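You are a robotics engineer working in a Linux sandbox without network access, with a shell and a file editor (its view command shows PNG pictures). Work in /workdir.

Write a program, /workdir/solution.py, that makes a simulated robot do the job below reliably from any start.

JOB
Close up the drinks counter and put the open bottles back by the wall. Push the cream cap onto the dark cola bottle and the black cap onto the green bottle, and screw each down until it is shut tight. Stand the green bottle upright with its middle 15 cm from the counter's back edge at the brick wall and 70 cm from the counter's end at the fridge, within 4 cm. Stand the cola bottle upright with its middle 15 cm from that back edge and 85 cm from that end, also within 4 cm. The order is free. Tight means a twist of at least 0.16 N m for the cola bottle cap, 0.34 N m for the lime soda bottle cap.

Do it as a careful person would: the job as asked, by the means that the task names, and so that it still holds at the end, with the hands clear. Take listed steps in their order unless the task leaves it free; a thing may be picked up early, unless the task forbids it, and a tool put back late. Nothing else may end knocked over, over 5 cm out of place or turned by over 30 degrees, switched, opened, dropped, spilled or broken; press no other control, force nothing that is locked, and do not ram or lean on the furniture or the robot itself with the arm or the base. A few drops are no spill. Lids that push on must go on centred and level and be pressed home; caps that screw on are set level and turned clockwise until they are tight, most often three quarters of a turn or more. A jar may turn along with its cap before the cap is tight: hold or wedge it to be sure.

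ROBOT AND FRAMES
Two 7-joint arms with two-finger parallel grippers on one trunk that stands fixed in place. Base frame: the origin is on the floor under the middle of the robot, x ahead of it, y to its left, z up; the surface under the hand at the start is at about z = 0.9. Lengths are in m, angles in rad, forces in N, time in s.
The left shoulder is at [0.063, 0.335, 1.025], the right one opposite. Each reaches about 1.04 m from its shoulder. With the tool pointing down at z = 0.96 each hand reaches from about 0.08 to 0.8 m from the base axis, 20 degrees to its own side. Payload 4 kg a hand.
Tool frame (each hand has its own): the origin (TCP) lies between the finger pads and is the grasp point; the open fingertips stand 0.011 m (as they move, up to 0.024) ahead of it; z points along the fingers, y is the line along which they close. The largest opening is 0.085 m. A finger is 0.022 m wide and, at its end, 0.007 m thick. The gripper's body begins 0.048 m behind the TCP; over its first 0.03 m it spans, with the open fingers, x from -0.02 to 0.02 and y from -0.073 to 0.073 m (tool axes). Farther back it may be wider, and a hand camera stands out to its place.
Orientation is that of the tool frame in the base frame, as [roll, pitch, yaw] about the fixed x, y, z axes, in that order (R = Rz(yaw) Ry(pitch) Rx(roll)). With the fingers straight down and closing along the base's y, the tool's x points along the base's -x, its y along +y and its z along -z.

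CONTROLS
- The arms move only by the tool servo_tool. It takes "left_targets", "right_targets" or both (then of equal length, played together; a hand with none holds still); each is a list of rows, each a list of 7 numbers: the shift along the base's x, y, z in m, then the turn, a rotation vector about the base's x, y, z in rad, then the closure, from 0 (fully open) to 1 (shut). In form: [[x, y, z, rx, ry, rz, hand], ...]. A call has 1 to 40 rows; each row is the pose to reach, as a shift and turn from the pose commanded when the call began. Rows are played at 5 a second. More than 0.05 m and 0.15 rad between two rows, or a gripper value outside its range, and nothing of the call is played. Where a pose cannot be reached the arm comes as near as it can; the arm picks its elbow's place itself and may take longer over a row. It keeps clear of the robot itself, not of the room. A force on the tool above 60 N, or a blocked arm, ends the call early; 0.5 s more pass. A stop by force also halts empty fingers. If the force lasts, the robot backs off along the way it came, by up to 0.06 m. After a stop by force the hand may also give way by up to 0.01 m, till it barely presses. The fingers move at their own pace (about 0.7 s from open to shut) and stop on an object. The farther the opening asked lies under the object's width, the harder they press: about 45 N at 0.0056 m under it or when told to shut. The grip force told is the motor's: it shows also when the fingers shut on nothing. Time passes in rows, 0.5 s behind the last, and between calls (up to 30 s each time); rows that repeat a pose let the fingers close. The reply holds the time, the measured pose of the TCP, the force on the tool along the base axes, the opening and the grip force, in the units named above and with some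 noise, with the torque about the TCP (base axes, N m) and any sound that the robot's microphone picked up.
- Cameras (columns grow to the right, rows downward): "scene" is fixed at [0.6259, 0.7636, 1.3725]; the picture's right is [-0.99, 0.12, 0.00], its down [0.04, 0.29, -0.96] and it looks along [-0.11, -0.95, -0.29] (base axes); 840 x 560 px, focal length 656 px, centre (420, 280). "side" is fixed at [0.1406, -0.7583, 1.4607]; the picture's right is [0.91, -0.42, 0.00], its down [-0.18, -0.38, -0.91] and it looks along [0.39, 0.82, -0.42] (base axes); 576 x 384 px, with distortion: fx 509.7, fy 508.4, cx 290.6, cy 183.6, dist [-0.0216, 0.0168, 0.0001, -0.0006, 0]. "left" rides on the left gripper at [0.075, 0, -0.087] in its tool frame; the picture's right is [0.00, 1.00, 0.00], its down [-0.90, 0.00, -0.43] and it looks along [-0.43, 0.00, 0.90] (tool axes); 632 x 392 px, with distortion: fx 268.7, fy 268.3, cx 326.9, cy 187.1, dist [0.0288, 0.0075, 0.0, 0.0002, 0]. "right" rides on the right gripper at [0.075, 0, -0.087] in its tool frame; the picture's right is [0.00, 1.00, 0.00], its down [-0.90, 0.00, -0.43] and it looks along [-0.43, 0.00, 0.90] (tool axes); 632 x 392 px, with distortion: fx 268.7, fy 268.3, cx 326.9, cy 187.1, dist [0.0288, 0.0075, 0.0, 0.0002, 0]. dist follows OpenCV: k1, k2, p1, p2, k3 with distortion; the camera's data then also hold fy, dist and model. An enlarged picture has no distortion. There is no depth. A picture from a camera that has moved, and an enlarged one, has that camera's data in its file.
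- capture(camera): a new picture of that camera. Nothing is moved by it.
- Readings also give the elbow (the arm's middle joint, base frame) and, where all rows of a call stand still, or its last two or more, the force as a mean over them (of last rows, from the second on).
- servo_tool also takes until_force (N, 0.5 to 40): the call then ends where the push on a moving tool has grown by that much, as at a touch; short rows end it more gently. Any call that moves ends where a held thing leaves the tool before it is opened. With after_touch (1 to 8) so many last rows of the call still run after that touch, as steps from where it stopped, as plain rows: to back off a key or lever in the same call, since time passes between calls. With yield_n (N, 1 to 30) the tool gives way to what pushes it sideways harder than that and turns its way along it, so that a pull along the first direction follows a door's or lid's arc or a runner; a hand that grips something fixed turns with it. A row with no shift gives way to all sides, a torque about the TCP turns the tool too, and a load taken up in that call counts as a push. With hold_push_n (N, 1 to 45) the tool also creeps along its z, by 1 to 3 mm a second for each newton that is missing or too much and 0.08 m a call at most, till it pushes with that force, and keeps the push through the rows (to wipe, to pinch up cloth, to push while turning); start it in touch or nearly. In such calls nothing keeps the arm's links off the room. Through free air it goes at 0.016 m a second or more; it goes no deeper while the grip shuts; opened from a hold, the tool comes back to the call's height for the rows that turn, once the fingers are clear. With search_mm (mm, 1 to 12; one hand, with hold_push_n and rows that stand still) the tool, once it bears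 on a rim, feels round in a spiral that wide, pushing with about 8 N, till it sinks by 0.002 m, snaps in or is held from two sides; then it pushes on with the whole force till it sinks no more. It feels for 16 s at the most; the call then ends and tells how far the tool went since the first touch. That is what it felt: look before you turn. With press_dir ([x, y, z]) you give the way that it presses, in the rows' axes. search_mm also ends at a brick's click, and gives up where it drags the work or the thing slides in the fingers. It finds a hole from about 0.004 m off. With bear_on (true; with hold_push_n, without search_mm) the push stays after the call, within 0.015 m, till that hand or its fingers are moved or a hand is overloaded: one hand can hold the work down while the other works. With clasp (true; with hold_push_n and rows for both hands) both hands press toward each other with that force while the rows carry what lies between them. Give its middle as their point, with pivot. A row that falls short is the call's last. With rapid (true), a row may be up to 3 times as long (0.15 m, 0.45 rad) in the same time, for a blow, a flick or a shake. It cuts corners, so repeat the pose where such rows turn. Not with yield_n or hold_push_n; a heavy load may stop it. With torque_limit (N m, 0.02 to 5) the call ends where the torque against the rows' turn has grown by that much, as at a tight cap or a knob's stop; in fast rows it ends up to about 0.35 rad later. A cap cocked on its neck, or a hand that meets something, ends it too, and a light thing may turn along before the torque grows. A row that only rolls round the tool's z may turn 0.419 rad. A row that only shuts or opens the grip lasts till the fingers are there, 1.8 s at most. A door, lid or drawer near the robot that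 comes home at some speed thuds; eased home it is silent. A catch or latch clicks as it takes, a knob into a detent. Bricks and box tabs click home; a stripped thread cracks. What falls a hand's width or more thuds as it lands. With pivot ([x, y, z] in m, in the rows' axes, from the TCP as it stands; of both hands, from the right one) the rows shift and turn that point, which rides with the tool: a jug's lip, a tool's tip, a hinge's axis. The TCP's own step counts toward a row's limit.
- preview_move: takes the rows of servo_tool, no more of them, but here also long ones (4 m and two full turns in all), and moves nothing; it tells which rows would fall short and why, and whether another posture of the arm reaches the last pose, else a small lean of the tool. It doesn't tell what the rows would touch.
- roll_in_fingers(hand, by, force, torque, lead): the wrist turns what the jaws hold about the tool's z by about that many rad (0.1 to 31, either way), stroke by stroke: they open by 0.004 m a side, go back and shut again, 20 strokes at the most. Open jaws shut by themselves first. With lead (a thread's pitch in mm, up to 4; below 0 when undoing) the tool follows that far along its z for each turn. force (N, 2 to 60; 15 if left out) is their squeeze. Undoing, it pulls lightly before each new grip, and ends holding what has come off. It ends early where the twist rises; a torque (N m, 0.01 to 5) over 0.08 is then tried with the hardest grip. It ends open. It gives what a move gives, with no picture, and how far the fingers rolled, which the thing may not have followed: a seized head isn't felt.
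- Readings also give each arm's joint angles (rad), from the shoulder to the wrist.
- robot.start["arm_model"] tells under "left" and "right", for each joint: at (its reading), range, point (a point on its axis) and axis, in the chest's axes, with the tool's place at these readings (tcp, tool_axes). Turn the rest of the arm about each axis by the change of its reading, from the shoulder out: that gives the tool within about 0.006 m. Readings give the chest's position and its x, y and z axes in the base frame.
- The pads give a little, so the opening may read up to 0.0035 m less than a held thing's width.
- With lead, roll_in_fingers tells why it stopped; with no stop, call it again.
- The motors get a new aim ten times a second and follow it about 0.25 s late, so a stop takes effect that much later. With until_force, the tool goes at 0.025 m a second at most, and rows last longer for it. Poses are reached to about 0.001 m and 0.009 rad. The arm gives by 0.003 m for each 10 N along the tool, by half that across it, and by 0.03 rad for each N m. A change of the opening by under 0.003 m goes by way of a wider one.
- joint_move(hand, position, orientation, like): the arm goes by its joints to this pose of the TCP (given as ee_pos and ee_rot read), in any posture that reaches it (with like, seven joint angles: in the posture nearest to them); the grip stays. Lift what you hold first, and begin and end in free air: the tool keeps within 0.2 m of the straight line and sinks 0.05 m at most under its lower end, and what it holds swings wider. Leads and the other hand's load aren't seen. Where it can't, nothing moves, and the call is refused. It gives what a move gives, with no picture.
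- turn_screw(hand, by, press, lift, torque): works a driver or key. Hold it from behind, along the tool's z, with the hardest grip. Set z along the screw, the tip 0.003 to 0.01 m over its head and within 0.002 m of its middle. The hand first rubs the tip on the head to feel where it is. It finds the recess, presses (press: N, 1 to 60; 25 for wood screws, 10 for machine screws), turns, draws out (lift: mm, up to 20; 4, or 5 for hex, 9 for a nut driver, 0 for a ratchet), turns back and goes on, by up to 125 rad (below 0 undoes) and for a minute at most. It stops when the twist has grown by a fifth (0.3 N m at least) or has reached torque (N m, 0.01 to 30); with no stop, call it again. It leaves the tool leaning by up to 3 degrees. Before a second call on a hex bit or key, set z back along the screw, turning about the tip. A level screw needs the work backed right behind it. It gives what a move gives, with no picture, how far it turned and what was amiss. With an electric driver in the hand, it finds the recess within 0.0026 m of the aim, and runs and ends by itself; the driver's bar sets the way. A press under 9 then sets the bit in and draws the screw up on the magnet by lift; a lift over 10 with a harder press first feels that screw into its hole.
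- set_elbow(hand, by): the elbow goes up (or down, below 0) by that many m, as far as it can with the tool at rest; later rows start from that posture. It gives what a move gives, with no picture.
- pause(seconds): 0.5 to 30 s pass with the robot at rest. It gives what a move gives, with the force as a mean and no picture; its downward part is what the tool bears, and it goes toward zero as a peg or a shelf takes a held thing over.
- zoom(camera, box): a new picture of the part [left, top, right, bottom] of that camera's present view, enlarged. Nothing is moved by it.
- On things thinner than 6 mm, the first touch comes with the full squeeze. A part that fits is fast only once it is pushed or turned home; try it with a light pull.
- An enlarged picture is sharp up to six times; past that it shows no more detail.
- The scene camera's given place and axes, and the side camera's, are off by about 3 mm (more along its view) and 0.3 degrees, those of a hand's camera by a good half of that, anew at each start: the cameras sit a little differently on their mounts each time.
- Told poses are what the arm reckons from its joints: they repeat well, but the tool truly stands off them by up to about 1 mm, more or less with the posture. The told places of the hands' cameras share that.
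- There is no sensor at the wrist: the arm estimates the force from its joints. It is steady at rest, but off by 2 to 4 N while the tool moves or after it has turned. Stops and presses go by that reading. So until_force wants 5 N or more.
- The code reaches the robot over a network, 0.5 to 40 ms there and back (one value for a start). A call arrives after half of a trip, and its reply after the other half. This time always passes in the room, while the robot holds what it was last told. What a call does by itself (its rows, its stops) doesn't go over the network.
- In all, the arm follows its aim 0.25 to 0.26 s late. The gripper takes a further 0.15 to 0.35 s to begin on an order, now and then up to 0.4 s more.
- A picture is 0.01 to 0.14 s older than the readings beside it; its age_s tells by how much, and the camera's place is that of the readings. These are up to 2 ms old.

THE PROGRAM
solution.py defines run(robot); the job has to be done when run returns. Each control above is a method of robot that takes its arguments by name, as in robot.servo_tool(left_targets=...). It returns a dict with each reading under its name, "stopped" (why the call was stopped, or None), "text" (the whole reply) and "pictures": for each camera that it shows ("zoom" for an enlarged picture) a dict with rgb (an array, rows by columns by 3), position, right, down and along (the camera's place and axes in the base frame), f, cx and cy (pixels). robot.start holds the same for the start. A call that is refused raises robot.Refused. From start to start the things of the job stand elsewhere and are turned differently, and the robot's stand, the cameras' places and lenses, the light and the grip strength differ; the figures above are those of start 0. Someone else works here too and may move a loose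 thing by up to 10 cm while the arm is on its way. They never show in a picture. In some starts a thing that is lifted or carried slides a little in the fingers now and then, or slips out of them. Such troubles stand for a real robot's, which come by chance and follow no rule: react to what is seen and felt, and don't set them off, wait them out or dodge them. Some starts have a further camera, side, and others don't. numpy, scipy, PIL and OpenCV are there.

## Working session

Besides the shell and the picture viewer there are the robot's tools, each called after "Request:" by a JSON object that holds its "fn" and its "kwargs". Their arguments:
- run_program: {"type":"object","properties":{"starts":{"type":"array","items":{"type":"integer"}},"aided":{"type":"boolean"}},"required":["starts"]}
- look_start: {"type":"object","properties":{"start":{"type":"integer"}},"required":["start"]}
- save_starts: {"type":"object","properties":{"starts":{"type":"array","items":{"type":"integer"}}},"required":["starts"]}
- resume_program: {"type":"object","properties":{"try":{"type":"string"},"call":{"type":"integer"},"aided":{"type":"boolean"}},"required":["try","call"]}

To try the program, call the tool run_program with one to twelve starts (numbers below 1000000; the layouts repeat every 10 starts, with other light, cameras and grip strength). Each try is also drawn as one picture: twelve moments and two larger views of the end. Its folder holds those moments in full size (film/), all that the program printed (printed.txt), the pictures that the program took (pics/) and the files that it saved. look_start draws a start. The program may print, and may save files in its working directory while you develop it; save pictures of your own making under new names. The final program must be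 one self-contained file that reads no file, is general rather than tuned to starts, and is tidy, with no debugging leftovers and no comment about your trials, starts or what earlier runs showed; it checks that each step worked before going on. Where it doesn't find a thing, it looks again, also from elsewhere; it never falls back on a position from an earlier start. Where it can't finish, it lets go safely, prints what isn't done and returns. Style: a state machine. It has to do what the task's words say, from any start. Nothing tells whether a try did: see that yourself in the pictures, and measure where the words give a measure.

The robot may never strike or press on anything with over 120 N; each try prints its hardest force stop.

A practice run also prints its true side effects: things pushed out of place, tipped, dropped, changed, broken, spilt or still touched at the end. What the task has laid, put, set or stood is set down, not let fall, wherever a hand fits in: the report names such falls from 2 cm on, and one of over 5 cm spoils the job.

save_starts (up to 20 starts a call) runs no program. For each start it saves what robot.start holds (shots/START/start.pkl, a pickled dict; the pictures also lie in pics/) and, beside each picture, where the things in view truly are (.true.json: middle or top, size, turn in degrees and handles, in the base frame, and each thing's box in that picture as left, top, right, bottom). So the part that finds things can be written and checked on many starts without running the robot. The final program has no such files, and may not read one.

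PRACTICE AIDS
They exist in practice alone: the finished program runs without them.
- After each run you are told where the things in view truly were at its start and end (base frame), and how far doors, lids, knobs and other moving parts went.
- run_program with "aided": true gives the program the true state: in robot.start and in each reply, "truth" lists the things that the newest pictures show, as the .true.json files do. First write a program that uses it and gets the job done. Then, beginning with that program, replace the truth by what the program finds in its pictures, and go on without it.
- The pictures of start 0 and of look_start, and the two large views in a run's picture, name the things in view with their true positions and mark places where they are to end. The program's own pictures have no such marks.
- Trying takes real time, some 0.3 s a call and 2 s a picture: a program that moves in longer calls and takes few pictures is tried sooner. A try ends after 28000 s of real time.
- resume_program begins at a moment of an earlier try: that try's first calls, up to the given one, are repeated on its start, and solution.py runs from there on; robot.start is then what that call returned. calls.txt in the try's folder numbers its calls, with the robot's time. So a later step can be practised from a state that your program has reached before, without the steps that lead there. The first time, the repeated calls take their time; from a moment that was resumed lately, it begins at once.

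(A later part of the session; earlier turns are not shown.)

```bash
cd /workdir && cat src/b_view.py src/c_counter.py
```

```text
# ---------------------------------------------------------------- pictures

class View:
    """A picture with its camera, turned into colour cues relative to the counter's own colour."""

    def __init__(self, picture, robot_balls=(), finger_gap=None):
        self.position = np.asarray(picture["position"], float)
        self.axes = np.array([picture["right"], picture["down"], picture["along"]], float)
        self.focal = np.array([picture["f"], picture.get("fy", picture["f"])], float)
        self.centre = np.array([picture["cx"], picture["cy"]], float)
        self.dist = np.asarray(picture.get("dist", np.zeros(5)), float)
        rgb = np.asarray(picture["rgb"], np.float32)
        self.shape = rgb.shape[:2]
        self.past_fingers = ~self._own_fingers(finger_gap)
        self.open = self.past_fingers & ~self.covered_by(robot_balls)
        self.cues = self._cues(rgb / self._counter_colour(rgb))

    def project(self, points):
        local = (np.asarray(points) - self.position) @ self.axes.T
        depth = np.maximum(local[..., 2], 1e-3)
        x, y = (np.clip(local[..., k] / depth, -3, 3) for k in (0, 1))
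        k1, k2, p1, p2, k3 = self.dist
        r2 = x * x + y * y
        gain = 1 + r2 * (k1 + r2 * (k2 + r2 * k3))
        bent = np.stack([x * gain + 2 * p1 * x * y + p2 * (r2 + 2 * x * x),
                         y * gain + 2 * p2 * x * y + p1 * (r2 + 2 * y * y)], axis=-1)
        return np.where(local[..., 2:] > 0.01, self.centre + self.focal * bent, -1e3)

    @staticmethod
    def sample(image, pixels):
        """The image's values at these pixels; 0 outside it."""
        return ndimage.map_coordinates(image.astype(np.float32), [pixels[..., 1], pixels[..., 0]], order=1)

    def covered_by(self, balls):
        rows, cols = self.shape
        pixels = mesh(np.arange(0.5, rows, 2), np.arange(0.5, cols, 2))[..., ::-1]
        flat = (pixels - self.centre) / self.focal
        flat = cv2.undistortPoints(flat.reshape(-1, 1, 2), np.eye(3), self.dist).reshape(flat.shape)
        rays = np.dstack([flat, np.ones(flat.shape[:2])]) @ self.axes
        rays /= norm(rays)[..., None]
        covered = np.zeros(rays.shape[:2], bool)
        for ball in balls:
            to_ball = ball[:3] - self.position
            covered |= rays @ to_ball > np.sqrt(max(to_ball @ to_ball - ball[3] ** 2, 0.0))
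        return covered.repeat(2, 0).repeat(2, 1)[:rows, :cols]

    def _own_fingers(self, gap):
        """Where a hand camera sees its own gripper (outline in focal lengths from the centre)."""
        mask = np.zeros(self.shape, np.uint8)
        if gap is not None:
            inner, tip = 4.1 * gap - 0.045, 0.045 + 11 * gap ** 2
            outline = np.array([(inner, tip), (inner + 0.19, tip), (inner + 0.37, tip + 0.25),
                                (inner + 0.56, tip + 0.25), (1.3, 0.55), (1.3, 0.9), (0, 0.9),
                                (0, 0.64), (inner, 0.64)])
            for mirror in (1, -1):
                cv2.fillPoly(mask, [np.int32(self.centre + self.focal * outline * (mirror, 1))], 1)
        return mask > 0

    def _counter_colour(self, rgb):
        spots = self.project(above(mesh(np.arange(0.26, 0.98, 0.01), np.arange(-0.42, 0.5, 0.01)), 0.0))
        spots = np.int32(spots[self.sample(self.open, spots) > 0.99])
        smooth = cv2.blur(rgb, (5, 5))
        colours = smooth[spots[:, 1], spots[:, 0]] if len(spots) > 100 else smooth[self.open]
        grey = colours[np.ptp(colours, axis=1) < 0.22 * colours.max(axis=1)]
        grey = grey if len(grey) > 30 else colours
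        return np.median(grey[grey.sum(1) >= np.percentile(grey.sum(1), 30)], axis=0) + 1e-3

    @staticmethod
    def _cues(rgb):
        r, g, b = cv2.split(cv2.GaussianBlur(rgb, (0, 0), 0.7))
        light = (r + g + b) / 3
        level = light + 0.04
        green = ramp((g - np.maximum(r, b)) / level, 0.08, 0.25) * ramp((r - b) / level, 0.0, 0.15)
        warmth = (r - b) / level
        cream = (ramp(warmth, 0.03, 0.22) * ramp(warmth, 0.75, 0.55) * ramp(light, 0.15, 0.3)
                 * ramp(np.abs((r - g) / level - 0.06), 0.2, 0.12))
        teal = ramp((np.minimum(g, b) - r) / level, 0.1, 0.3) * ramp((b - g) / level, 0.25, 0.1)
        tint = np.maximum(np.abs(r - g), np.abs(b - g))
        plain = ramp(tint, 0.2, 0.1)
        widen = np.ones((5, 5), np.uint8)
        return {"light": light, "bright": g, "warmth": warmth, "yellow": r - b, "tint": tint,
                "green": green, "cream": cream,
                "black": ramp(light, 0.55, 0.25) * plain, "dim": ramp(light, 0.85, 0.5) * plain,
                "by cream": cv2.dilate(cream, widen), "by teal": cv2.dilate(teal, widen, iterations=2)}


@dataclass
class Pattern:
    """How a round thing looks, as tests (cue, wanted, floor, points). The points are (across, away, up)
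    from its foot as a camera sees it; a test that fails wholly multiplies the score by `floor`."""
    tests: list
    cover: tuple = ()       # discs (height, radius) that hide the wanted colours under them
    body: tuple = ()        # discs through which the surroundings can't be seen


def loop(radius, height, start=0.0, stop=2 * np.pi, count=12):
    angles = start + (np.arange(count) + 0.5) * (stop - start) / count
    return np.column_stack([radius * along(angles), np.full(count, height)])


def near_side(radius, heights, spread=0.9, count=4):
    return np.vstack([loop(radius, h, -DOWN - spread, -DOWN + spread, count) for h in heights])


def flanks(offset, heights):
    return np.array([(side * offset, 0.0, h) for h in heights for side in (-1, 1)])


def bottle_pattern(bottle):
    r = bottle.radius
    if bottle.cap_cue == "black":
        tests = [("green", True, 0.0, flanks(0.75 * r, np.linspace(0.02, 0.11, 6))),
                 ("green", True, 0.3, flanks(0.009, [0.13, 0.145, 0.16])),
                 ("green", True, 0.5, near_side(0.65 * r, [0.005])),
                 ("green", False, 0.2, flanks(1.35 * r, np.linspace(0.01, 0.11, 5))),
                 ("green", False, 0.5, near_side(1.25 * r, [0.0])),
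                 ("green", False, 0.5, loop(0.022, bottle.height + 0.004, 0.8, 2.3, 3))]
    else:
        tests = [("black", True, 0.0, near_side(0.8 * r, [0.118, 0.128], 1.9, 6)),
                 ("dim", True, 0.3, near_side(0.8 * r, [0.01, 0.03, 0.05], 1.5)),
                 ("dim", True, 0.6, near_side(0.7 * r, [0.004])),
                 ("by teal", True, 0.4, near_side(r, [0.078, 0.096], 1.3, 5)),
                 ("by cream", True, 0.5, loop(0.014, bottle.height - 0.013, count=8)),
                 ("black", False, 0.0, flanks(1.35 * r, np.linspace(0.04, 0.125, 5))),
                 ("black", False, 0.6, near_side(1.4 * r, [0.0]))]
    body = ((0.06, r), (0.115, r))
    if not bottle.cap_on:
        return Pattern(tests, (), body)
    tests.append((bottle.cap_cue, True, 0.4, loop(0.013, bottle.top - 0.003)))
    return Pattern(tests, ((bottle.top - 0.008, CAP_RADIUS),), body)


def cap_pattern(bottle):
    inside = np.vstack([loop(0.011, CAP_HEIGHT, 0, np.pi, 5), loop(0.011, 0.003, np.pi, 2 * np.pi, 5),
                        loop(0.004, CAP_HEIGHT - 0.004, count=3)])
    quarters = [loop(0.025, CAP_HEIGHT * (k < 2), k * DOWN, (k + 1) * DOWN, 4) for k in range(4)]
    return Pattern([(bottle.cap_cue, True, 0.0, inside)] + [(bottle.cap_cue, False, 0.25, q) for q in quarters])


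def facing(view, places, points):
    """Pattern points in the base frame for each place, turned towards the view's camera."""
    away = along(bearing(places - view.position[:2]))[:, None]
    across = away[..., ::-1] * (1, -1)
    flat = places[:, None] + points[:, :1] * across + points[:, 1:2] * away
    return above(flat, 0.0) + points[:, 2:] * UP


def crosses(view, places, points, height, radius):
    """Whether the lines of sight through these points cross a disc at that height over each place."""
    rays = view.position - points
    crossing = points + rays * (COUNTER_Z + height - points[..., 2:]) / (rays[..., 2:] + 1e-9)
    return norm(crossing[..., :2] - places[:, None]) < radius + 0.001


def pattern_scores(views, masks, pattern, places):
    score = np.ones(len(places))
    for cue, wanted, floor, offsets in pattern.tests:
        met, seen = np.zeros(len(places)), np.zeros(len(places))
        for view, mask in zip(views, masks):
            points = facing(view, places, offsets)
            pixels = view.project(points)
            shown = view.sample(mask, pixels)
            for height, radius in pattern.cover if wanted else pattern.body:
                if not wanted or offsets[:, 2].max() < height - 0.012:
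                    shown *= ~crosses(view, places, points, height, radius)
            value = view.sample(view.cues[cue], pixels)
            met += (shown * (value if wanted else 1 - value)).mean(1)
            seen += shown.mean(1)
        unseen = 0.0 if wanted and floor == 0 else 0.6
        score *= floor + (1 - floor) * (met + 0.1 * unseen) / (seen + 0.1)
    return score


def search(views, pattern, centre, half, hidden_by=()):
    """The place within `half` of `centre` where the views agree best with the pattern, and its score."""
    masks = [view.open & ~view.covered_by(hidden_by) for view in views]
    places = square(centre, half, 0.006)
    first = pattern_scores(views, masks, replace(pattern, tests=pattern.tests[:1]), places)
    places = places[first >= min(0.2, first.max())]
    best = places[pattern_scores(views, masks, pattern, places).argmax()]
    places = square(best, 0.012, 0.0015)
    scores = pattern_scores(views, masks, pattern, places)
    weights = np.maximum(scores - 0.9 * scores.max(), 0) + 1e-12
    return weights @ places / weights.sum(), scores.max()


def edge_contrast(view, bottle, places, inside, outside):
    """For each place, how much more of the cap's colour there is on `inside` than on `outside`."""
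    cue = -view.cues["bright"] if bottle.cap_cue == "black" else 4 * view.cues["yellow"]
    on, off = (view.sample(cue, view.project(facing(view, places, points))) for points in (inside, outside))
    return np.arcsinh((on - off) / 0.1).mean(axis=1)


def fit_edge(view, bottle, inside, outside, guess, half):
    """The place within `half` of the guess where these edges fit best, and their contrast there."""
    for half, step in ((half, 0.0007), (0.0007, 0.0001)):
        places = square(guess, half, step)
        contrast = edge_contrast(view, bottle, places, inside, outside)
        guess = places[contrast.argmax()]
    return guess, contrast.max()


def fit_outline(view, bottle, inside, outside, guess, half):
    """As fit_edge, allowing for a camera that shows things a little larger or smaller than it tells."""
    guess, _ = fit_edge(view, bottle, inside, outside, guess, half)
    middle = inside[:, 2].mean() * UP
    fits = [fit_edge(view, bottle, middle + (inside - middle) * size, middle + (outside - middle) * size, guess, 0.0028)
            for size in np.arange(0.92, 1.07, 0.01)]
    return max(fits, key=lambda fit: fit[1])


def cap_outline(foot, spread=DOWN):
    """Points just inside and just outside the outline of a cap whose lower edge is at the height
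    `foot`: the arcs, `spread` to either side, that face the camera and that face away from it."""
    return [np.vstack([loop(radius, foot + CAP_HEIGHT, DOWN - spread, DOWN + spread, 30),
                       loop(radius, foot, -DOWN - spread, -DOWN + spread, 30)])
            for radius in (CAP_RADIUS - 0.0007, CAP_RADIUS + 0.0007)]


def fit_cap(view, bottle, guess):
    """Fits the cap that lies on the counter."""
    return fit_outline(view, bottle, *cap_outline(0.0), guess, 0.007)


def fit_neck(view, bottle):
    """Fits the ring on the bottle's neck, or the cap where that is on."""
    if bottle.cap_on:
        return fit_outline(view, bottle, *cap_outline(bottle.height - CAP_SEAT - 0.002), bottle.xy, 0.016)
    inside, inner, outer = (loop(RING_RADIUS + offset, bottle.height - RING_DEPTH, count=48)
                            for offset in (0.0, -0.0035, 0.0035))
    return fit_outline(view, bottle, np.vstack([inside, inside]), np.vstack([inner, outer]), bottle.xy, 0.016)


def fit_held_cap(view, bottle, pose, foot):
    """Where a held cap seems to be: its shift along the tool's x and y, and how much higher than `foot`."""
    rises = np.arange(-0.016, 0.0161, 0.001)
    fits = [fit_edge(view, bottle, *cap_outline(foot + rise, 1.2), pose[:2], 0.012) for rise in rises]
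    best = int(np.argmax([contrast for _, contrast in fits]))
    return np.append((fits[best][0] - pose[:2]) @ tool_axes(pose)[:2, :2], rises[best])

# ---------------------------------------------------------------- the counter

def find_wall(first, second):
    """The brick wall as (distance, heading of its normal): the plane on which two views show
    the same joints. None if they agree on none."""
    def joints(view):
        light = np.log(view.cues["light"] + 0.05)
        return cv2.GaussianBlur(light, (0, 0), 1.5)

    pictures = [(view, joints(view)) for view in (first, second)]
    patch = mesh(np.arange(-0.5, 0.4, 0.005), np.arange(0.13, 0.32, 0.005))

    def agreement(distance, heading):
        flat = distance * along(heading) + patch[..., :1] * along(heading + DOWN)
        points = above(flat, 0.0) + patch[..., 1:] * UP
        slopes, shown = [], True
        for view, picture in pictures:
            pixels = view.project(points)
            shown = shown & ndimage.binary_erosion(view.sample(view.open, pixels) > 0.99)
            slopes.append(np.clip(np.gradient(view.sample(picture, pixels), axis=0), -0.08, 0.08))
        if shown.sum() < 600:
            return 0.0
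        return np.corrcoef(slopes[0][shown], slopes[1][shown])[0, 1]

    guesses = mesh(np.arange(0.8, 1.35, 0.008), np.arange(-0.2, 0.21, 0.04)).reshape(-1, 2)
    best = max(guesses, key=lambda guess: agreement(*guess))
    guesses = best + mesh(np.arange(-0.01, 0.011, 0.002), np.arange(-0.04, 0.041, 0.005)).reshape(-1, 2)
    best = max(guesses, key=lambda guess: agreement(*guess))
    return best if agreement(*best) > 0.5 else None


def find_end(views, wall):
    """How far along the wall the counter ends at the fridge: a straight step, square to the wall
    and at the counter's height in two views, from the light top to something darker or bluer."""
    distance, heading = wall
    depths, lengths = distance - np.arange(0.04, 0.58, 0.004), np.arange(-1.2, -0.4, 0.002)
    grid = mesh(depths, lengths)
    points = above(grid[..., :1] * along(heading) + grid[..., 1:] * along(heading + DOWN), 0.0)
    support = []
    for view in views:
        pixels = view.project(points)
        light, warmth, tint = (ndimage.uniform_filter(view.sample(view.cues[cue], pixels), (5, 2))
                               for cue in ("light", "warmth", "tint"))
        tone = np.log(light + 0.05) + 1.5 * warmth
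        step = np.roll(tone, -3, 1) - np.roll(tone, 3, 1)
        top = (light > 0.4) & (tint < 0.1) & (view.sample(view.open, pixels) > 0.99)
        even = ndimage.maximum_filter1d(tone, 12, 1) - ndimage.minimum_filter1d(tone, 12, 1) < 0.2
        inside = np.roll(ndimage.minimum_filter1d(top, 12, 1) & even, -10, 1)
        outside = np.roll(view.sample(view.open, pixels) > 0.99, 6, 1)
        edge = ramp(step, 0.08, 0.25) * inside * outside * (step >= ndimage.maximum_filter1d(step, 9, 1))
        edge = ndimage.minimum_filter1d(ndimage.maximum_filter1d(edge, 5, 1), 6, 0)
        support.append(ndimage.gaussian_filter1d(edge.sum(0) * 0.004, 1.5))
    support = np.sort(support, axis=0)
    shared = np.sqrt(support[-1] * support[-2])
    return lengths[shared.argmax()] if shared.max() > 0.03 else None


CELL = 0.01
CLUTTER_HEIGHT = 0.2
FLOOR_PLAN = mesh(np.arange(-0.1, 1.3, CELL), np.arange(-0.9, 0.9, CELL))


def bare_counter(view):
    """The pixels that show nothing but counter: large, even, colourless areas."""
    light = np.log(cv2.GaussianBlur(view.cues["light"], (0, 0), 0.8) + 0.05)
    slope = np.hypot(*np.gradient(light))
    even = ((slope < 0.045) & (view.cues["light"] > 0.4) & view.open
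            & (cv2.blur(view.cues["tint"], (3, 3)) < 0.09))
    labels, count = ndimage.label(ndimage.binary_erosion(even, iterations=2))
    sizes = np.bincount(labels.ravel(), minlength=count + 1)
    sizes[0] = 0
    return ndimage.binary_dilation((sizes > max(0.3 * sizes.max(), 1))[labels], iterations=3)


def find_front(views, wall):
    """How far from the robot, towards the wall, the counter begins."""
    depths = np.arange(0.0, 0.5, CELL)
    grid = mesh(depths, np.arange(-0.3, 0.3, CELL))
    points = above(grid[..., :1] * along(wall[1]) + grid[..., 1:] * along(wall[1] + DOWN), 0.0)
    share = np.any([view.sample(bare_counter(view), view.project(points)) > 0.5 for view in views], axis=0).mean(1)
    return depths[np.argmax(share > 0.6 * share.max())]


def find_clutter(views, known_balls, wall, front):
    """The cells of the floor plan where something else may stand: every view that looks through the
    air above them shows something other than bare counter, or, higher up, something coloured."""
    masks = [view.open & ~view.covered_by(known_balls) for view in views]
    bare = [bare_counter(view) for view in views]
    colourless = [cv2.dilate(view.cues["tint"], np.ones((5, 5), np.uint8)) < 0.22 for view in views]

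    def filled(height, empty, least_views):
        points = above(FLOOR_PLAN, height)
        free, seen = (np.zeros(FLOOR_PLAN.shape[:2], int) for _ in range(2))
        for view, mask, nothing in zip(views, masks, empty):
            pixels = view.project(points)
            behind = points + (points - view.position) * height / (view.position[2] - COUNTER_Z - height)
            free += view.sample(nothing & view.open, pixels) > 0.5
            seen += (view.sample(mask, pixels) > 0.99) & (behind[..., :2] @ along(wall[1]) > front + 0.02)
        return (seen >= least_views) & (free == 0)

    clutter = ndimage.binary_opening(filled(0.04, bare, 1))
    clutter |= filled(0.08, bare, 1) & ndimage.binary_dilation(clutter, iterations=2)
    for height in np.arange(0.11, CLUTTER_HEIGHT, 0.015):
        clutter |= filled(height, colourless, 2)
    return ndimage.binary_dilation(clutter) | (FLOOR_PLAN @ along(wall[1]) > wall[0] - 0.03)


def find_clear_lids(views, known_balls):
    """Cells of the floor plan under flat, clear, round things, of which only a faint rim shows."""
    step = 0.0025
    spots = mesh(np.arange(0.1, 1.1, step), np.arange(-0.7, 0.7, step))
    total, count = np.zeros(spots.shape[:2]), np.zeros(spots.shape[:2])
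    for view in views:
        pixels = view.project(above(spots, 0.005))
        light = cv2.GaussianBlur(view.sample(np.log(view.cues["light"] + 0.05), pixels), (0, 0), 0.7)
        ridge = cv2.blur(ndimage.grey_closing(light, 5) - ndimage.grey_opening(light, 5), (3, 3)) + 1e-3
        shown = view.sample(view.open & ~view.covered_by(known_balls), pixels) > 0.99
        shown = ndimage.binary_erosion(shown & (norm(spots - view.position[:2]) < 0.45), iterations=4)
        if shown.any():
            total += shown * np.log(ridge / np.median(ridge[shown]))
            count += shown
    lines = np.clip(total / np.maximum(count, 1), -0.3, 0.8)
    covered = np.zeros(FLOOR_PLAN.shape[:2], bool)
    reach = norm(mesh(*[np.arange(-36, 37) * step] * 2))
    for radius in np.arange(0.04, 0.071, step):
        rim, inner, outer = (np.abs(reach - radius - offset) < step for offset in (0.0, -0.014, 0.014))
        rim, inner, outer = (cv2.filter2D(lines, -1, band / band.sum()) for band in (rim, inner, outer))
        for centre in spots[rim - np.maximum(inner, outer) > 0.38]:
            if norm(known_balls[:, :2] - centre).min(initial=1.0) > radius + 0.01:
                covered |= norm(FLOOR_PLAN - centre) < radius + 0.005
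    return covered


class Counter:
    """The counter top: its edges, and the things on it that are no part of the job."""

    def __init__(self, wall, end, front, clutter, lids):
        self.wall, self.end, self.front = wall, end, front
        self.to_clutter = self._distances(clutter)
        self.to_lids = self._distances(clutter | lids)

    @staticmethod
    def _distances(cells):
        return CELL * (ndimage.distance_transform_edt(~cells) - ndimage.distance_transform_edt(cells))

    @staticmethod
    def _look_up(distances, xy):
        index = np.moveaxis((xy - FLOOR_PLAN[0, 0]) / CELL, -1, 0)
        return ndimage.map_coordinates(distances, index, order=1, mode="nearest")

    def place(self, from_end):
        distance, heading = self.wall
        return (distance - FROM_WALL) * along(heading) + (self.end + from_end) * along(heading + DOWN)

    def room(self, balls, bottles):
        """How far each set of balls stays from the clutter and from these bottles."""
        xy, height, radius = balls[..., :2], balls[..., 2] - COUNTER_Z, balls[..., 3]
        room = np.maximum(self._look_up(self.to_clutter, xy), height - CLUTTER_HEIGHT)
        for bottle in bottles:
            room = np.minimum(room, np.maximum(norm(xy - bottle.xy) - bottle.radius, height - bottle.top))
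        return (room - radius).min(axis=-1)

    def bare_around(self, xy):
        """How far the counter's top is bare around these spots."""
        return np.minimum(self._look_up(self.to_lids, xy), xy @ along(self.wall[1]) - self.front)
```

```bash
cd /workdir && cat src/e_plan.py dev/wrap.py tmp/ed.py tmp/sm.sh tmp/hb.py tmp/ld.py; cat dev/tilt.py; ls runs
```

```text
# ---------------------------------------------------------------- planning

HOLD_HEIGHT, HOLD_PITCH = 0.07, 0.12      # how a bottle is held from the side
STANDOFF = 0.06                           # how far before a bottle the open hand comes down
CAP_GRIP_HEIGHT, CAP_OPENING = 0.025, 0.056
OVER_BOTTLES = 0.25
NO_WAY = (np.inf, None)


def holding(spot, back=0.0, height=HOLD_HEIGHT):
    """The pose of a hand that holds a bottle at spot = (x, y, heading), or stands back from it."""
    return pose_at(spot[..., :2] - back * along(spot[..., 2]), height, spot[..., 2], HOLD_PITCH)


def hovering(arm, spot):
    """The pose, clear over the bottles, from which the open hand comes down before the spot."""
    dipped = holding(spot, STANDOFF, 0.3)
    raised = dipped - (0, 0, 0, 0, 0.17)
    return np.where((arm.ease(dipped) >= arm.ease(raised))[..., None], dipped, raised)


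def over(arm, xy, height, heading):
    """The pose of a hand that points down at xy, drawn in as far as its reach at that height asks."""
    out = xy - arm.shoulder[:2]
    reach = np.sqrt(0.69 ** 2 - (COUNTER_Z + height + arm.hand - arm.shoulder[2]) ** 2)
    return pose_at(arm.shoulder[:2] + out * min(1.0, reach / norm(out)), height, heading, DOWN)


def crowding(room, enough):
    return ramp(room, enough, 0.0) ** 2


class Routes:
    """The ways along which one hand can carry a bottle just over the counter, on a lattice of
    spots (x, y, heading). A way costs more the nearer it passes to things and to the arm's limits."""

    STEP, TURN = 0.02, 0.15

    def __init__(self, arm, counter, bottles, bottle, caps):
        self.arm, self.counter, self.bottle = arm, counter, bottle
        self.others = [other for other in bottles if other is not bottle]
        x, y = bottle.xy % self.STEP
        lattice = mesh(x + np.arange(0.12, 1.1, self.STEP), y + np.arange(-0.6, 0.6, self.STEP),
                       np.arange(-2.4, 2.41, self.TURN))
        usable = arm.ease(holding(lattice)) > 0
        spots = lattice[usable]
        room = self._room(spots)
        for cap_xy in caps:
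            room = np.minimum(room, norm(spots[:, :2] - cap_xy) - bottle.radius - CAP_RADIUS + 0.008)
        usable[usable] = room > 0.003
        self.spots, room = lattice[usable], room[room > 0.003]
        toll = (1 + 20 * crowding(room, 0.05) + 3 * crowding(arm.ease(holding(self.spots)), 1.0)
                + 8 * crowding(counter.bare_around(self.spots[:, :2]) - bottle.radius, 0.03))
        self.graph = self._link(usable, toll)

    def _room(self, spots, back=0.0):
        room = self.counter.room(self.arm.balls(holding(spots, back)), self.others)
        body = beads(above(spots[:, :2], 0.0), above(spots[:, :2], 0.0), self.bottle.radius - 0.005, 1)
        return np.minimum(room, self.counter.room(body, self.others))

    def _link(self, usable, toll):
        number = np.full(usable.shape, -1)
        number[usable] = np.arange(len(toll))
        number = np.pad(number, 1, constant_values=-1)
        cells, links = np.argwhere(usable) + 1, []
        for step in mesh(*[(-1, 0, 1)] * 3).reshape(-1, 3)[:13]:
            ends = number[tuple((cells + step).T)]
            starts, ends = np.flatnonzero(ends >= 0), ends[ends >= 0]
            length = norm(step * (self.STEP, self.STEP, 0.15 * self.TURN))
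            links.append((length * (toll[starts] + toll[ends]) / 2, starts, ends))
        costs, starts, ends = map(np.concatenate, zip(*links))
        return sparse.csr_matrix((costs, (starts, ends)), shape=(len(toll) + 1,) * 2)

    def at(self, spot):
        """Entry costs for a hand that already holds the bottle at this spot."""
        apart = norm((self.spots - spot) / (self.STEP, self.STEP, self.TURN))
        return np.where(apart < 1.5, apart, np.inf)

    def doors(self, xy):
        """Entry costs of the spots at xy where the open hand can come to the bottle or leave it."""
        costs = np.full(len(self.spots), np.inf)
        here = np.abs(self.spots[:, :2] - xy).max(axis=1) <= 0.501 * self.STEP
        spots = self.spots[here]
        room = np.min([self._room(spots, back) for back in (0.0, STANDOFF / 2, STANDOFF)], axis=0)
        ease = np.minimum(self.arm.ease(holding(spots, STANDOFF)), 2 * self.arm.ease(hovering(self.arm, spots)))
        toll = 2 * crowding(room, 0.06) + 0.5 * crowding(ease, 1.0)
        costs[here] = np.where((room > 0.005) & (ease > 0), toll, np.inf)
        return costs

    def spread(self, entry_costs):
        """The cost of every spot from the entries, and each spot's predecessor on the way there."""
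        entries, source = np.flatnonzero(np.isfinite(entry_costs)), len(self.spots)
        links = sparse.csr_matrix((entry_costs[entries] + 1e-6, (np.full(len(entries), source), entries)),
                                  shape=self.graph.shape)
        costs, before = dijkstra(self.graph + links, directed=False, indices=source, return_predecessors=True)
        return costs[:-1], before

    def way(self, before, last):
        chain = [last]
        while before[chain[-1]] < len(self.spots):
            chain.append(before[chain[-1]])
        way = self.spots[chain[::-1]]
        for _ in range(2):
            way[1:-1] = (way[:-2] + 2 * way[1:-1] + way[2:]) / 4
        return way

    def _cheapest(self, costs, before):
        return (costs.min(), self.way(before, costs.argmin())) if np.isfinite(costs).any() else NO_WAY

    def to_goal(self, entry_costs):
        """(cost, way) to the bottle's goal."""
        costs, before = self.spread(entry_costs)
        cost, way = self._cheapest(costs + self.doors(self.bottle.goal), before)
        if way is not None:
            way[-1, :2] = self.bottle.goal
        return cost, way

    def to_work_spot(self, entry_costs, capper):
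        """(cost, way) to a spot where the other arm can fetch the cap and screw it on."""
        cap_xy, xy = self.bottle.cap_xy, self.spots[:, :2]
        costs, before = self.spread(entry_costs)
        ease = capper.ease(pose_at(xy, OVER_BOTTLES + 0.01, bearing(xy - capper.shoulder[:2]), DOWN))
        space = np.min([self.counter.bare_around(xy) - 0.035, self._room(self.spots, STANDOFF) - 0.005]
                       + [norm(xy - other.xy) - 0.1 for other in self.others], axis=0)
        own_ease = self.arm.ease(np.array([holding(self.spots, STANDOFF), hovering(self.arm, self.spots)])).min(axis=0)
        onward = np.minimum(self.spread(self.doors(self.bottle.goal))[0], 4.0)
        costs = costs + onward + crowding(space, 0.05) + 0.5 * crowding(ease, 1.0) + 0.3 * crowding(own_ease, 0.5)
        costs[(ease <= 0) | (space <= 0) | (own_ease <= 0)] = np.inf
        if cap_xy is None:
            return self._cheapest(costs, before)
        most_room = cap_grasp(capper, self.counter, self.others, cap_xy)[1]
        holders = self.arm.balls(holding(self.spots), 2 * self.bottle.radius)
        off_cap = norm(holders[..., :2] - cap_xy).min(axis=1) - 0.1
        arms_crossed = (xy[:, 1] - cap_xy[1]) * np.sign(capper.shoulder[1])
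        costs += crowding(off_cap, 0.06) + 1.5 * ramp(arms_crossed, 0.0, 0.3)
        costs[(off_cap < 0) | (most_room <= 0.008)] = np.inf
        best, least = None, np.inf
        ranked = np.argsort(costs)
        for index in np.append(ranked[:100], ranked[100:10000:13]):
            if costs[index] + 5 * crowding(most_room, 0.05) >= least:
                break
            bottles = self.others + [replace(self.bottle, xy=xy[index])]
            room = cap_grasp(capper, self.counter, bottles, cap_xy, holders[index])[1]
            cost = costs[index] + 5 * crowding(room, 0.05)
            if room > 0.008 and cost < least:
                best, least = index, cost
        return NO_WAY if best is None else (least, self.way(before, best))

    def to_open_space(self, entry_costs, things):
        """(cost, way) to a spot between the arms that is far from all these places."""
        costs, before = self.spread(entry_costs)
        xy = self.spots[:, :2]
        space = np.min([self.counter.bare_around(xy) + 0.1] + [norm(xy - thing) for thing in things], axis=0)
        return self._cheapest(costs + 20 * crowding(space, 0.2) + 4 * norm(xy - (0.58, 0.0)), before)


def cap_grasp(arm, counter, bottles, cap_xy, holder_balls=None):
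    """The heading with which a cap is best picked up and lifted, and the room that this leaves."""
    twists = np.arange(-2.6, 2.7, 0.4)
    headings = bearing(cap_xy - arm.shoulder[:2]) + twists
    poses = np.array([pose_at(cap_xy, height, headings, DOWN) for height in (CAP_GRIP_HEIGHT, 0.065)]
                     + [over(arm, cap_xy, height, headings) for height in (0.15, OVER_BOTTLES)])
    balls = arm.balls(poses, CAP_OPENING)
    room = counter.room(balls, bottles)
    if holder_balls is not None:
        room = np.minimum(room, gap_between(balls, holder_balls) - 0.015)
    room = np.where(arm.ease(poses) > 0, room, -1.0).min(axis=0)
    best = np.argmax(np.minimum(room, 0.05) + 0.002 * twists)
    return headings[best], room[best]



# ======================= development only
import pickle, sys, time, traceback
np.set_printoptions(precision=4, suppress=True, linewidth=250)
_N = {'green bottle': 'lime soda bottle', 'cola bottle': 'cola bottle', 'black cap': 'lime soda bottle cap', 'cream cap': 'cola bottle cap'}
_T = {}; _LOG = open('log.txt', 'w')
def _log(*a): print(*a, file=_LOG, flush=True)
def note(*a):
    a = [round(float(x), 4) if isinstance(x, (float, np.floating)) else x for x in a]
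    if len(a) > 2 and isinstance(a[1], str) and a[1] in _N and isinstance(a[2], np.ndarray) and _N[a[1]] in _T:
        a.append('ERRmm ' + str((1000 * (a[2] - _T[_N[a[1]]]['centre'][:2])).round(1)))
    _log('      #', *a)
def _state():
    names = [f.name for f in traceback.extract_stack()]
    k = max(i for i, n in enumerate(names) if n == 'run')
    return '/'.join(n for n in names[k + 1:-2] if n not in ('call', 'play', '<listcomp>'))
class _Proxy:
    def __init__(s, r):
        s._r = r; s.start = r.start; s.Refused = r.Refused; s.n = 0; s._truth(r.start)
    def _truth(s, r):
        for o in r.get('truth') or []:
            if o['name'] in ('coffee stirrer', 'straw'): continue
            old = _T.get(o['name']); _T[o['name']] = o
            if 'centre' in o and ((old is None and o['name'] in _N.values()) or old is not None and (np.abs(np.subtract(old['centre'], o['centre'])).max() > 0.0005 or old.get('tilt') != o.get('tilt') or old.get('yaw') != o.get('yaw'))):
                _log('      T', o['name'], o['centre'], 'yaw', o.get('yaw'), 'tilt', o.get('tilt'))
    def __getattr__(s, name):
        f = getattr(s._r, name)
        def g(**kw):
            s.n += 1
            try: r = f(**kw)
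            except s.Refused as e:
                _log(s.n, _state(), 'REFUSED', e); raise
            h = kw.get('hand') or ('left' if 'left_targets' in kw else 'right' if 'right_targets' in kw else None)
            line = f"{s.n} t={r.get('t')} {_state()}"
            if h: line += f" {h[0].upper()} {r[h+'_ee_pos']} F{r[h+'_ft_force']} M{r[h+'_moment']} gap {r[h+'_finger_gap']} {r[h+'_grasp_force']}N el {np.round(r[h+'_elbow'],2)}"
            _log(line)
            if r.get('stopped'): _log('      STOP', r['stopped'])
            if name not in ('capture', 'zoom'):
                for l in r['text'].split('\n'):
                    if not l.startswith(('stopped', 'left_', 'right_', 't:', 'chest')) and 'joints allow' not in l and l.strip(): _log('      |', l[:260])
            s._truth(r)
            return r
        return g
_init = View.__init__; _count = [0]
def _view(self, picture, robot_balls=(), finger_gap=None):
    _count[0] += 1; p = dict(picture); p['png'] = cv2.imencode('.png', np.asarray(p.pop('rgb')))[1]
    p.update(balls=robot_balls, gap=finger_gap, truth=dict(_T))
    pickle.dump(p, open(f"v{_count[0]:03d}_{_state().split('/')[0]}.pkl", 'wb')); _log('      view', _count[0])
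    _init(self, picture, robot_balls, finger_gap)
View.__init__ = _view
_run = run
MOST_HITCHES = min(MOST_HITCHES, DEV_HITCHES)
def run(robot):
    _print = print
    globals()['print'] = lambda *a, **k: (_print(*a, **k), None if 'file' in k else _print('      PRINT', *a, file=_LOG, flush=True))
    _run(_Proxy(robot))
def sub(f,a,b):
    s=open(f).read(); assert s.count(a)==1,(f,a,s.count(a)); open(f,'w').write(s.replace(a,b))
def cut(f,a,b,new):
    s=open(f).read(); assert s.count(a)==1,(a,s.count(a)); i=s.index(a); j=s.index(b,i+1) if b else len(s); open(f,'w').write(s[:i]+new+s[j:])
A,B,C,D,P,J=['/workdir/src/'+n+'.py' for n in 'a_head b_view c_counter d_arms e_plan f_job'.split()]
for d in "$@"; do echo -n "${d#runs/}: "; bash tmp/lg.sh $d 110 | grep -E "twist|PRINT|sunk|searched|slide|edges|thud|crack|click|sound" | sed 's/# //; s/ True//; s/0\.00/./g; s/  */ /g' | tr '\n' ';' | cut -c1-900; echo; done
import sys,re,numpy as np
for d in sys.argv[1:]:
    out=[]; pos=None
    for l in open(d+'/log.txt'):
        if l[0].isdigit():
            m=re.match(r'(\d+) \S+ carry/glide . (\[.*?\])',l); pos=np.array(eval(m[2])) if m else None; n=l.split()[0]
        m=re.match(r' +T (.*bottle) (\[.*\]) yaw (\S+) tilt (\S+)',l)
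        if m and pos is not None:
            p=np.array(eval(m[2])); e=1000*(p-pos-(0,0,0.028 if 'lime' in m[1] else 0.0175))
            if abs(e[0])<50: out.append(f"{n}{m[1][0]}:z{1000*(pos[2]-.97):.0f} d{np.hypot(*e[:2]):.0f},{e[2]:.0f} t{m[4]}")
    print(d[5:],' | '.join(out))
import pickle,glob,json,sys,time,os
src=''.join(open(f).read() for f in sorted(glob.glob('/workdir/src/[a-y]_*.py')))
exec(compile(src,'sol','exec'))
np.set_printoptions(precision=4,suppress=True,linewidth=200)
def survey(d):
    st=pickle.load(open(d+'/start.pkl','rb'))
    ps=[st['pictures']['left'],st['pictures']['right']]+[pickle.load(open(f,'rb')) for f in sorted(glob.glob(d+'/p0*.pkl'))]
    return st,ps,[View(p,(),0.085) for p in ps],{o['name']:o for o in st['truth']}
NAMES={'green bottle':'lime soda bottle','cola bottle':'cola bottle'}
def note(*a): pass
def lv(f):
    p=pickle.load(open(f,'rb')); p['rgb']=cv2.imdecode(p['png'],1); v=View(p,p['balls'],p['gap']); v.p=p; return v
def run(robot):
    robot = _Proxy(robot)
    job = Job(robot); H = job.hands
    h = min(HANDS, key=lambda k: H.pose(k)[2]); o = OTHER[h]; H.closure[h] = 1.0
    p0 = H.pose(h); g = H.gap(h)
    H.look(h)
    def lean(d):
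        H.grip(h, H.gap(h) - 0.0042)
        H.play(h, np.linspace((0, 0, -0.002, 0, 0, 0), (*(d * along(p0[3])), -0.007, 0, 0, 0), 10))
        H.grip(h, 0.0)
        H.look(h)
        H.glide(h, H.pose(h) + (0, 0, 0.008, 0, 0), speed=0.04)
        H.feel_down(h, 0.02)
    for seq in ((0.012, 0.012, -0.024), (-0.015, 0.015), (0.033, -0.033)):
        H.grip(h, 0.07)
        H.glide(h, H.pose(h) * (1, 1, 0, 1, 1) + (0, 0, 0.985, 0, 0), speed=0.04)
        H.grip(h, 0.0); H.look(h)
        for d in seq: lean(d)
002_start3
003_start6
004_start0
005_start0
006_start0
007_start0
008_start0
009_start0
010_start1
010_start2
010_start3
010_start4
010_start5
010_start6
011_start0
011_start1
011_start2
011_start3
012_start1
012_start2
012_start3
012_start4
012_start5
012_start6
012_start7
012_start8
012_start9
013_start10
013_start11
013_start12
013_start13
013_start14
013_start15
013_start16
013_start17
013_start18
013_start19
014_start19
015_start19
016_start12
017_start19
018_start19
```

```bash
cd /workdir && python3 tmp/hb.py runs/01[0-3]_* | cut -c1-420; grep -n -A26 "^179 " runs/013_start12/log.txt | cut -c1-190
```

```text
369:179 t=None carry/look
370-      T cola bottle [0.524, -0.04, 0.987] yaw 85.0 tilt 0
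371-      view 43
372-      # follow green bottle [ 0.8965 -0.1673] 0.2806 ERRmm [-1.5 -2.3]
373-      # way [ 0.5246 -0.0391 -1.35  ] [ 0.8962 -0.017  -0.3   ] 20
374-180 t=383.1 carry/glide L [0.5263, -0.0418, 0.9818] F[-0.1, -0.3, -3.3] M[-0.24, -0.04, -0.16] gap 0.0552 25.5N el [0.36 0.28 1.32]
375-      T cola bottle [0.527, -0.041, 0.99] yaw 87.0 tilt 0
376-      T cola bottle cap [0.527, -0.041, 1.073] yaw -28.0 tilt 0
377-181 t=388.1 carry/glide L [0.8954, -0.0169, 0.9817] F[0.5, 1.4, -0.7] M[-0.19, 0.11, -0.4] gap 0.0552 25.3N el [0.38 0.14 1.23]
378-      T cola bottle [0.893, -0.015, 0.99] yaw 148.0 tilt 16
379-      T cola bottle cap [0.915, -0.022, 1.07] yaw 34.0 tilt 16
380-182 t=389.7 carry/stand_bottle/feel_down L [0.8956, -0.017, 0.9817] F[1.1, 0.6, 1.0] M[0.04, 0.09, -0.21] gap 0.0552 24.7N el [0.38 0.14 1.23]
381-      STOP stopped in row 5 (left hand): the force on the tool changed by as much as was asked; the commanded pose now lies on the row's line, as far along as the tool got
382-183 t=391.0 carry/stand_bottle/grip L [0.8954, -0.017, 0.9815] F[0.3, 1.0, -0.3] M[0.04, 0.01, -0.25] gap 0.066 0.1N el [0.38 0.14 1.23]
383-      T cola bottle [0.877, -0.01, 0.989] yaw 148.0 tilt 5
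384-      T cola bottle cap [0.885, -0.011, 1.072] yaw 33.0 tilt 5
385-184 t=395.1 let_go/swing R [0.1997, -0.5598, 1.2405] F[-1.1, 4.2, -2.9] M[-0.41, -0.05, 0.11] gap 0.0439 0.1N el [ 0.04 -0.31  1.44]
386-      T cola bottle cap [0.884, -0.012, 1.072] yaw 33.0 tilt 5
387-185 t=396.4 let_go/grip L [0.8964, -0.0171, 0.9822] F[0.1, 1.1, 1.5] M[0.01, 0.1, -0.16] gap 0.0848 0.0N el [0.38 0.14 1.23]
388-      T cola bottle [0.878, -0.011, 0.989] yaw 148.0 tilt 5
389-      T cola bottle cap [0.885, -0.013, 1.072] yaw 33.0 tilt 5
390-186 t=398.3 let_go/glide L [0.8386, 0.0009, 0.9823] F[0.8, 0.4, -0.2] M[-0.17, 0.12, -0.1] gap 0.0848 0.0N el [0.35 0.14 1.26]
391-      T cola bottle [0.87, -0.008, 0.987] yaw 148.0 tilt 0
392-      T cola bottle cap [0.87, -0.008, 1.071] yaw 33.0 tilt 0
393-187 t=400.6 let_go/glide L [0.8391, 0.0012, 1.1997] F[-0.8, -1.2, 0.5] M[0.05, 0.17, 0.28] gap 0.0848 0.0N el [0.29 0.18 1.34]
394-188 t=403.0 let_go/swing L [0.6598, 0.2599, 1.2499] F[0.0, 1.5, -0.6] M[-0.03, -0.11, -0.14] gap 0.0848 0.1N el [0.1  0.33 1.44]
395-189 t=404.0 survey/grip L [0.66, 0.2597, 1.2498] F[-0.3, 1.7, -0.3] M[0.04, -0.1, -0.18] gap 0.0848 0.1N el [0.1  0.33 1.44]Traceback (most recent call last):
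  File "/workdir/tmp/hb.py", line 4, in <module>
    for l in open(d+'/log.txt'):
             ~~~~^^^^^^^^^^^^^^
FileNotFoundError: [Errno 2] No such file or directory: 'runs/010_start1/log.txt'
```

```bash
cd /workdir && grep -n -A16 "^139 " runs/013_start16/log.txt | cut -c1-230; grep -h "# slide" runs/01[0-3]_*/log.txt | awk '{printf "%s;", $0}' | sed 's/ *# slide//g; s/0\.00/./g; s/  */ /g'
```

```text
284:139 t=292.4 fetch_cap/grip L [0.41, 0.1964, 0.9248] F[-1.6, 1.6, 1.1] M[-0.13, -0.38, 0.22] gap 0.0316 32.9N el [0.16 0.26 1.42]
285-      T cola bottle cap [0.41, 0.196, 0.908] yaw -90.0 tilt 0
286-140 t=None fetch_cap/cap_in_fingers/look
287-      view 40
288-141 t=294.9 fetch_cap/glide L [0.41, 0.1969, 0.9606] F[-0.7, 2.0, 0.7] M[-0.18, -0.21, 0.36] gap 0.0316 33.1N el [0.15 0.27 1.43]
289-      T cola bottle cap [0.41, 0.197, 0.943] yaw -90.0 tilt 1
290-142 t=298.6 fetch_cap/glide L [0.4759, 0.0252, 1.1496] F[-1.4, 0.2, -0.3] M[0.05, -0.39, 0.27] gap 0.0 26.6N el [0.22 0.19 1.39]
291-      STOP stopped in row 15 (left hand): the held thing left the tool; the commanded pose is now the measured one
292-      | heard: thud
293-      T cola bottle [0.48, 0.016, 0.988] yaw -69.0 tilt 0
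294-      T cola bottle cap [0.447, 0.081, 0.907] yaw -84.0 tilt 0
295-      PRINT fetch_cap: the left hand was stopped: stopped in row 15 (left hand): the held thing left the tool; the commanded pose is now the measured one
296-143 t=300.1 let_go/grip L [0.4759, 0.0255, 1.15] F[-2.4, 0.8, 0.6] M[0.07, -0.56, 0.35] gap 0.0444 0.0N el [0.22 0.19 1.39]
297-      T cola bottle [0.48, 0.016, 0.987] yaw -69.0 tilt 0
298-144 t=301.2 let_go/glide L [0.4759, 0.0255, 1.15] F[-2.6, 0.8, 0.3] M[0.08, -0.58, 0.37] gap 0.0444 0.0N el [0.22 0.19 1.39]
299-145 t=310.9 let_go/swing L [0.2, 0.5599, 1.2401] F[-0.7, -0.7, -0.3] M[0.14, -0.34, 0.19] gap 0.0444 0.0N el [0.04 0.31 1.44]
300-146 t=312.3 let_go/stand_bottle/feel_down R [0.4859, 0.0165, 0.9698] F[-0.2, 0.1, 0.4] M[0.06, 0.03, -0.04] gap 0.0556 32.4N el [ 0.18 -0.05  1.32]
 [ .03 -.1 .1 ]; [ .14 -.01 .1 ]; [ .08 -.01 .1 ]; [-.02 -.04 0. ]; [-.08 -0. -.1 ]; [.02 .05 0. ]; [-.05 .02 -.1 ]; [-.09 .09 -.1 ]; [.01 .04 0. ]; [0. .03 0. ]; [.08 0. 0. ]; [ .05 -.02 .1 ]; [-.03 -.01 0. ]; [ .22 -.01 .1 ]; [ .08 -0. 0. ]; [.03 .01 0. ]; [-.12 -.01 -.1 ]; [.1 .01 .1 ]; [-.05 -.01 -.1 ]; [-.03 -.07 0. ]; [ .09 -.01 0. ]; [-.06 -.06 0. ]; [.03 .16 0. ]; [-.09 .01 .2 ]; [ .07 -.03 0. ]; [ .15 -.17 .1 ]; [ .05 -.03 .1 ]; [ .06 -0. .1 ]; [-.06 .01 0. ];
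```

```bash
cd /workdir && python3 tmp/hb.py runs/01[1-3]_* | cut -c1-330; ls runs/013_start16 | grep -v pkl; cat runs/013_start16/printed.txt | head
```

```text
011_start0 61l:z13 d3,-0 t1 | 62l:z11 d2,0 t0 | 163l:z11 d3,1 t1 | 164l:z12 d3,0 t0 | 205c:z12 d3,-0 t0 | 206c:z11 d3,0 t0 | 374c:z12 d2,-1 t0 | 375c:z13 d2,-1 t0
011_start1 34l:z12 d2,-1 t0 | 35l:z12 d1,-1 t0 | 84c:z11 d2,-1 t1 | 85c:z13 d2,-0 t0 | 184c:z12 d2,-1 t0 | 185c:z12 d11,-12 t0 | 234l:z12 d4,-1 t0 | 235l:z11 d4,-0 t0
011_start2 
011_start3 67c:z12 d7,-0 t0 | 68c:z12 d7,-0 t0 | 293c:z12 d7,1 t0 | 294c:z12 d8,-0 t0
012_start1 36l:z12 d4,-0 t0 | 37l:z12 d4,0 t0
012_start2 35l:z12 d2,0 t1 | 36l:z12 d2,0 t0 | 106l:z12 d2,1 t0 | 107l:z11 d2,1 t0
012_start3 89c:z12 d1,-1 t0 | 90c:z13 d1,-0 t0
012_start4 36c:z12 d4,-1 t0 | 37c:z12 d3,-1 t1
012_start5 36c:z12 d2,-0 t0 | 37c:z12 d3,1 t0
012_start6 140c:z11 d4,-1 t0 | 141c:z12 d3,-0 t0
012_start7 35l:z11 d4,-0 t0 | 36l:z13 d4,-1 t1 | 357l:z12 d2,-0 t0 | 358l:z12 d2,0 t0
012_start8 35l:z12 d0,-1 t0 | 36l:z12 d0,-1 t0
012_start9 36c:z12 d7,-0 t0 | 37c:z12 d7,-1 t0
013_start10 33l:z12 d3,0 t0 | 34l:z12 d3,-0 t0 | 79l:z12 d2,-0 t0 | 80l:z12 d2,-1 t0 | 118c:z12 d1,-0 t1 | 119c:z13 d2,-0 t0 | 166c:z12 d1,0 t0 | 167c:z13 d1,-0 t0
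013_start11 34l:z12 d6,0 t1 | 35l:z13 d6,0 t0 | 75c:z12 d5,-0 t1 | 76c:z13 d5,-1 t1 | 121c:z12 d5,1 t0 | 122c:z13 d5,1 t1 | 123c:z12 d4,1 t0 | 162l:z13 d1,0 t1 | 163l:z11 d1,-0 t0 | 208l:z12 d1,-0 t0 | 209l:z13 d1,-1 t0
013_start12 33l:z11 d1,-1 t0 | 34l:z12 d2,-1 t0 | 81l:z12 d3,0 t1 | 82l:z12 d3,0 t1 | 122c:z12 d1,-0 t0 | 123c:z12 d1,-0 t1 | 180c:z12 d1,-9 t0 | 181c:z12 d3,-9 t16 | 219c:z11 d2,0 t0 | 220c:z13 d1,-0 t0
013_start13 34c:z11 d1,-1 t1 | 35c:z13 d1,-0 t1 | 80c:z13 d1,-0 t0 | 81c:z12 d1,1 t0 | 119l:z12 d2,-1 t0 | 120l:z12 d2,0 t1 | 172l:z13 d3,0 t0 | 173l:z4 d2,-1 t1
013_start14 34c:z12 d1,1 t0 | 35c:z12 d0,1 t0 | 80c:z12 d0,-0 t1 | 81c:z12 d0,-0 t0 | 119l:z12 d1,0 t0 | 120l:z12 d1,-1 t0 | 209l:z12 d8,-1 t0 | 210l:z12 d9,-1 t0 | 237l:z12 d9,0 t0 | 238l:z12 d9,0 t0
013_start15 33l:z11 d1,-0 t0 | 34l:z12 d0,0 t0 | 79l:z12 d1,0 t1 | 80l:z12 d1,0 t1 | 118c:z11 d3,0 t1 | 119c:z12 d2,0 t0 | 164c:z12 d2,-1 t0 | 165c:z12 d2,-1 t0
013_start16 79l:z12 d3,-1 t0 | 80l:z12 d2,-1 t0 | 118c:z12 d5,-0 t0 | 119c:z13 d6,-0 t0 | 182c:z12 d2,-1 t0 | 183c:z11 d2,-3 t1 | 231c:z12 d2,1 t0 | 232c:z12 d0,-12 t1
013_start17 33l:z12 d1,-1 t0 | 34l:z11 d1,-1 t0 | 79l:z12 d0,0 t0 | 80l:z12 d1,0 t0 | 120c:z12 d1,-0 t0 | 121c:z12 d1,-0 t0 | 159c:z12 d1,-1 t0 | 160c:z12 d1,-0 t0 | 206c:z12 d1,-1 t0 | 207c:z12 d1,-1 t0
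013_start18 33l:z12 d2,-1 t1 | 34l:z12 d2,-0 t0 | 81l:z12 d1,0 t0 | 82l:z14 d2,-1 t0 | 120c:z12 d4,-0 t0 | 121c:z12 d4,-0 t0 | 166c:z12 d4,-0 t0 | 167c:z12 d4,1 t0
013_start19 34c:z12 d2,-0 t0 | 35c:z12 d2,0 t0 | 80c:z12 d1,0 t0 | 81c:z11 d2,1 t0 | 119l:z12 d1,-0 t1 | 120l:z12 d1,0 t0 | 165l:z12 d1,0 t0 | 166l:z11 d1,-0 t1
calls.txt
film
film.png
log.txt
pics
printed.txt
solution.py
fetch_cap: the left hand was stopped: stopped in row 15 (left hand): the held thing left the tool; the commanded pose is now the measured one
```

```bash
cd /workdir && sed -n 178,183p runs/013_start12/calls.txt | cut -c1-600; grep -n -B14 "^179 " runs/013_start12/log.txt | cut -c1-200; ls runs/013_start12/*.pkl | tr '\n' ' ' | sed 's#runs/013_start12/##g'
```

```text
178 381.3 s capture
179 381.4 s capture
180 383.1 s servo_tool
181 388.1 s servo_tool
182 389.7 s servo_tool
183 391.0 s servo_tool
355-      T cola bottle [0.524, -0.04, 0.987] yaw 84.0 tilt 0
356-174 t=375.4 tighten/grip R [0.5246, -0.0384, 1.0797] F[-3.3, 3.6, -3.5] M[-0.51, -0.2, 0.15] gap 0.0439 0.1N el [ 0.27 -0.22  1.38]
357-      T cola bottle [0.525, -0.04, 0.988] yaw 86.0 tilt 0
358-      T cola bottle cap [0.525, -0.04, 1.071] yaw -30.0 tilt 0
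359-175 t=377.4 tighten/felt_twist
360-      T cola bottle [0.524, -0.04, 0.988] yaw 85.0 tilt 0
361-      T cola bottle cap [0.524, -0.04, 1.071] yaw -30.0 tilt 0
362-      # twist 0.61 0.1574
363-176 t=379.2 tighten/glide R [0.5169, -0.0435, 1.1501] F[-2.5, 4.9, -3.0] M[-0.76, -0.19, -0.01] gap 0.0439 0.1N el [ 0.27 -0.22  1.37]
364-      T cola bottle [0.524, -0.04, 0.987] yaw 85.0 tilt 0
365-177 t=381.3 carry/look_from/swing R [0.4499, -0.22, 1.24] F[-2.7, 5.3, -4.5] M[-0.46, -0.16, 0.01] gap 0.0439 0.1N el [ 0.14 -0.31  1.44]
366-178 t=None carry/look_from/look
367-      T cola bottle [0.524, -0.04, 0.988] yaw 85.0 tilt 0
368-      view 42
369:179 t=None carry/look
v001_survey.pkl v002_survey.pkl v003_survey.pkl v004_survey.pkl v005_survey.pkl v006_survey.pkl v007_survey.pkl v008_take_bottle.pkl v009_take_bottle.pkl v010_take_bottle.pkl v011_take_bottle.pkl v012_carry.pkl v013_carry.pkl v014_sight_neck.pkl v015_sight_neck.pkl v016_fetch_cap.pkl v017_fetch_cap.pkl v018_fetch_cap.pkl v019_fetch_cap.pkl v020_set_cap.pkl v021_carry.pkl v022_carry.pkl v023_survey.pkl v024_survey.pkl v025_survey.pkl v026_survey.pkl v027_survey.pkl v028_survey.pkl v029_take_bottle.pkl v030_take_bottle.pkl v031_take_bottle.pkl v032_take_bottle.pkl v033_carry.pkl v034_carry.pkl v035_sight_neck.pkl v036_sight_neck.pkl v037_fetch_cap.pkl v038_fetch_cap.pkl v039_fetch_cap.pkl v040_fetch_cap.pkl v041_set_cap.pkl v042_carry.pkl v043_carry.pkl v044_survey.pkl v045_survey.pkl v046_survey.pkl v047_survey.pkl v048_survey.pkl v049_survey.pkl v050_take_bottle.pkl v051_take_bottle.pkl v052_take_bottle.pkl v053_take_bottle.pkl v054_carry.pkl v055_carry.pkl v056_survey.pkl v057_survey.pkl v058_survey.pkl v059_survey.pkl v060_survey.pkl v061_survey.pkl 
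```

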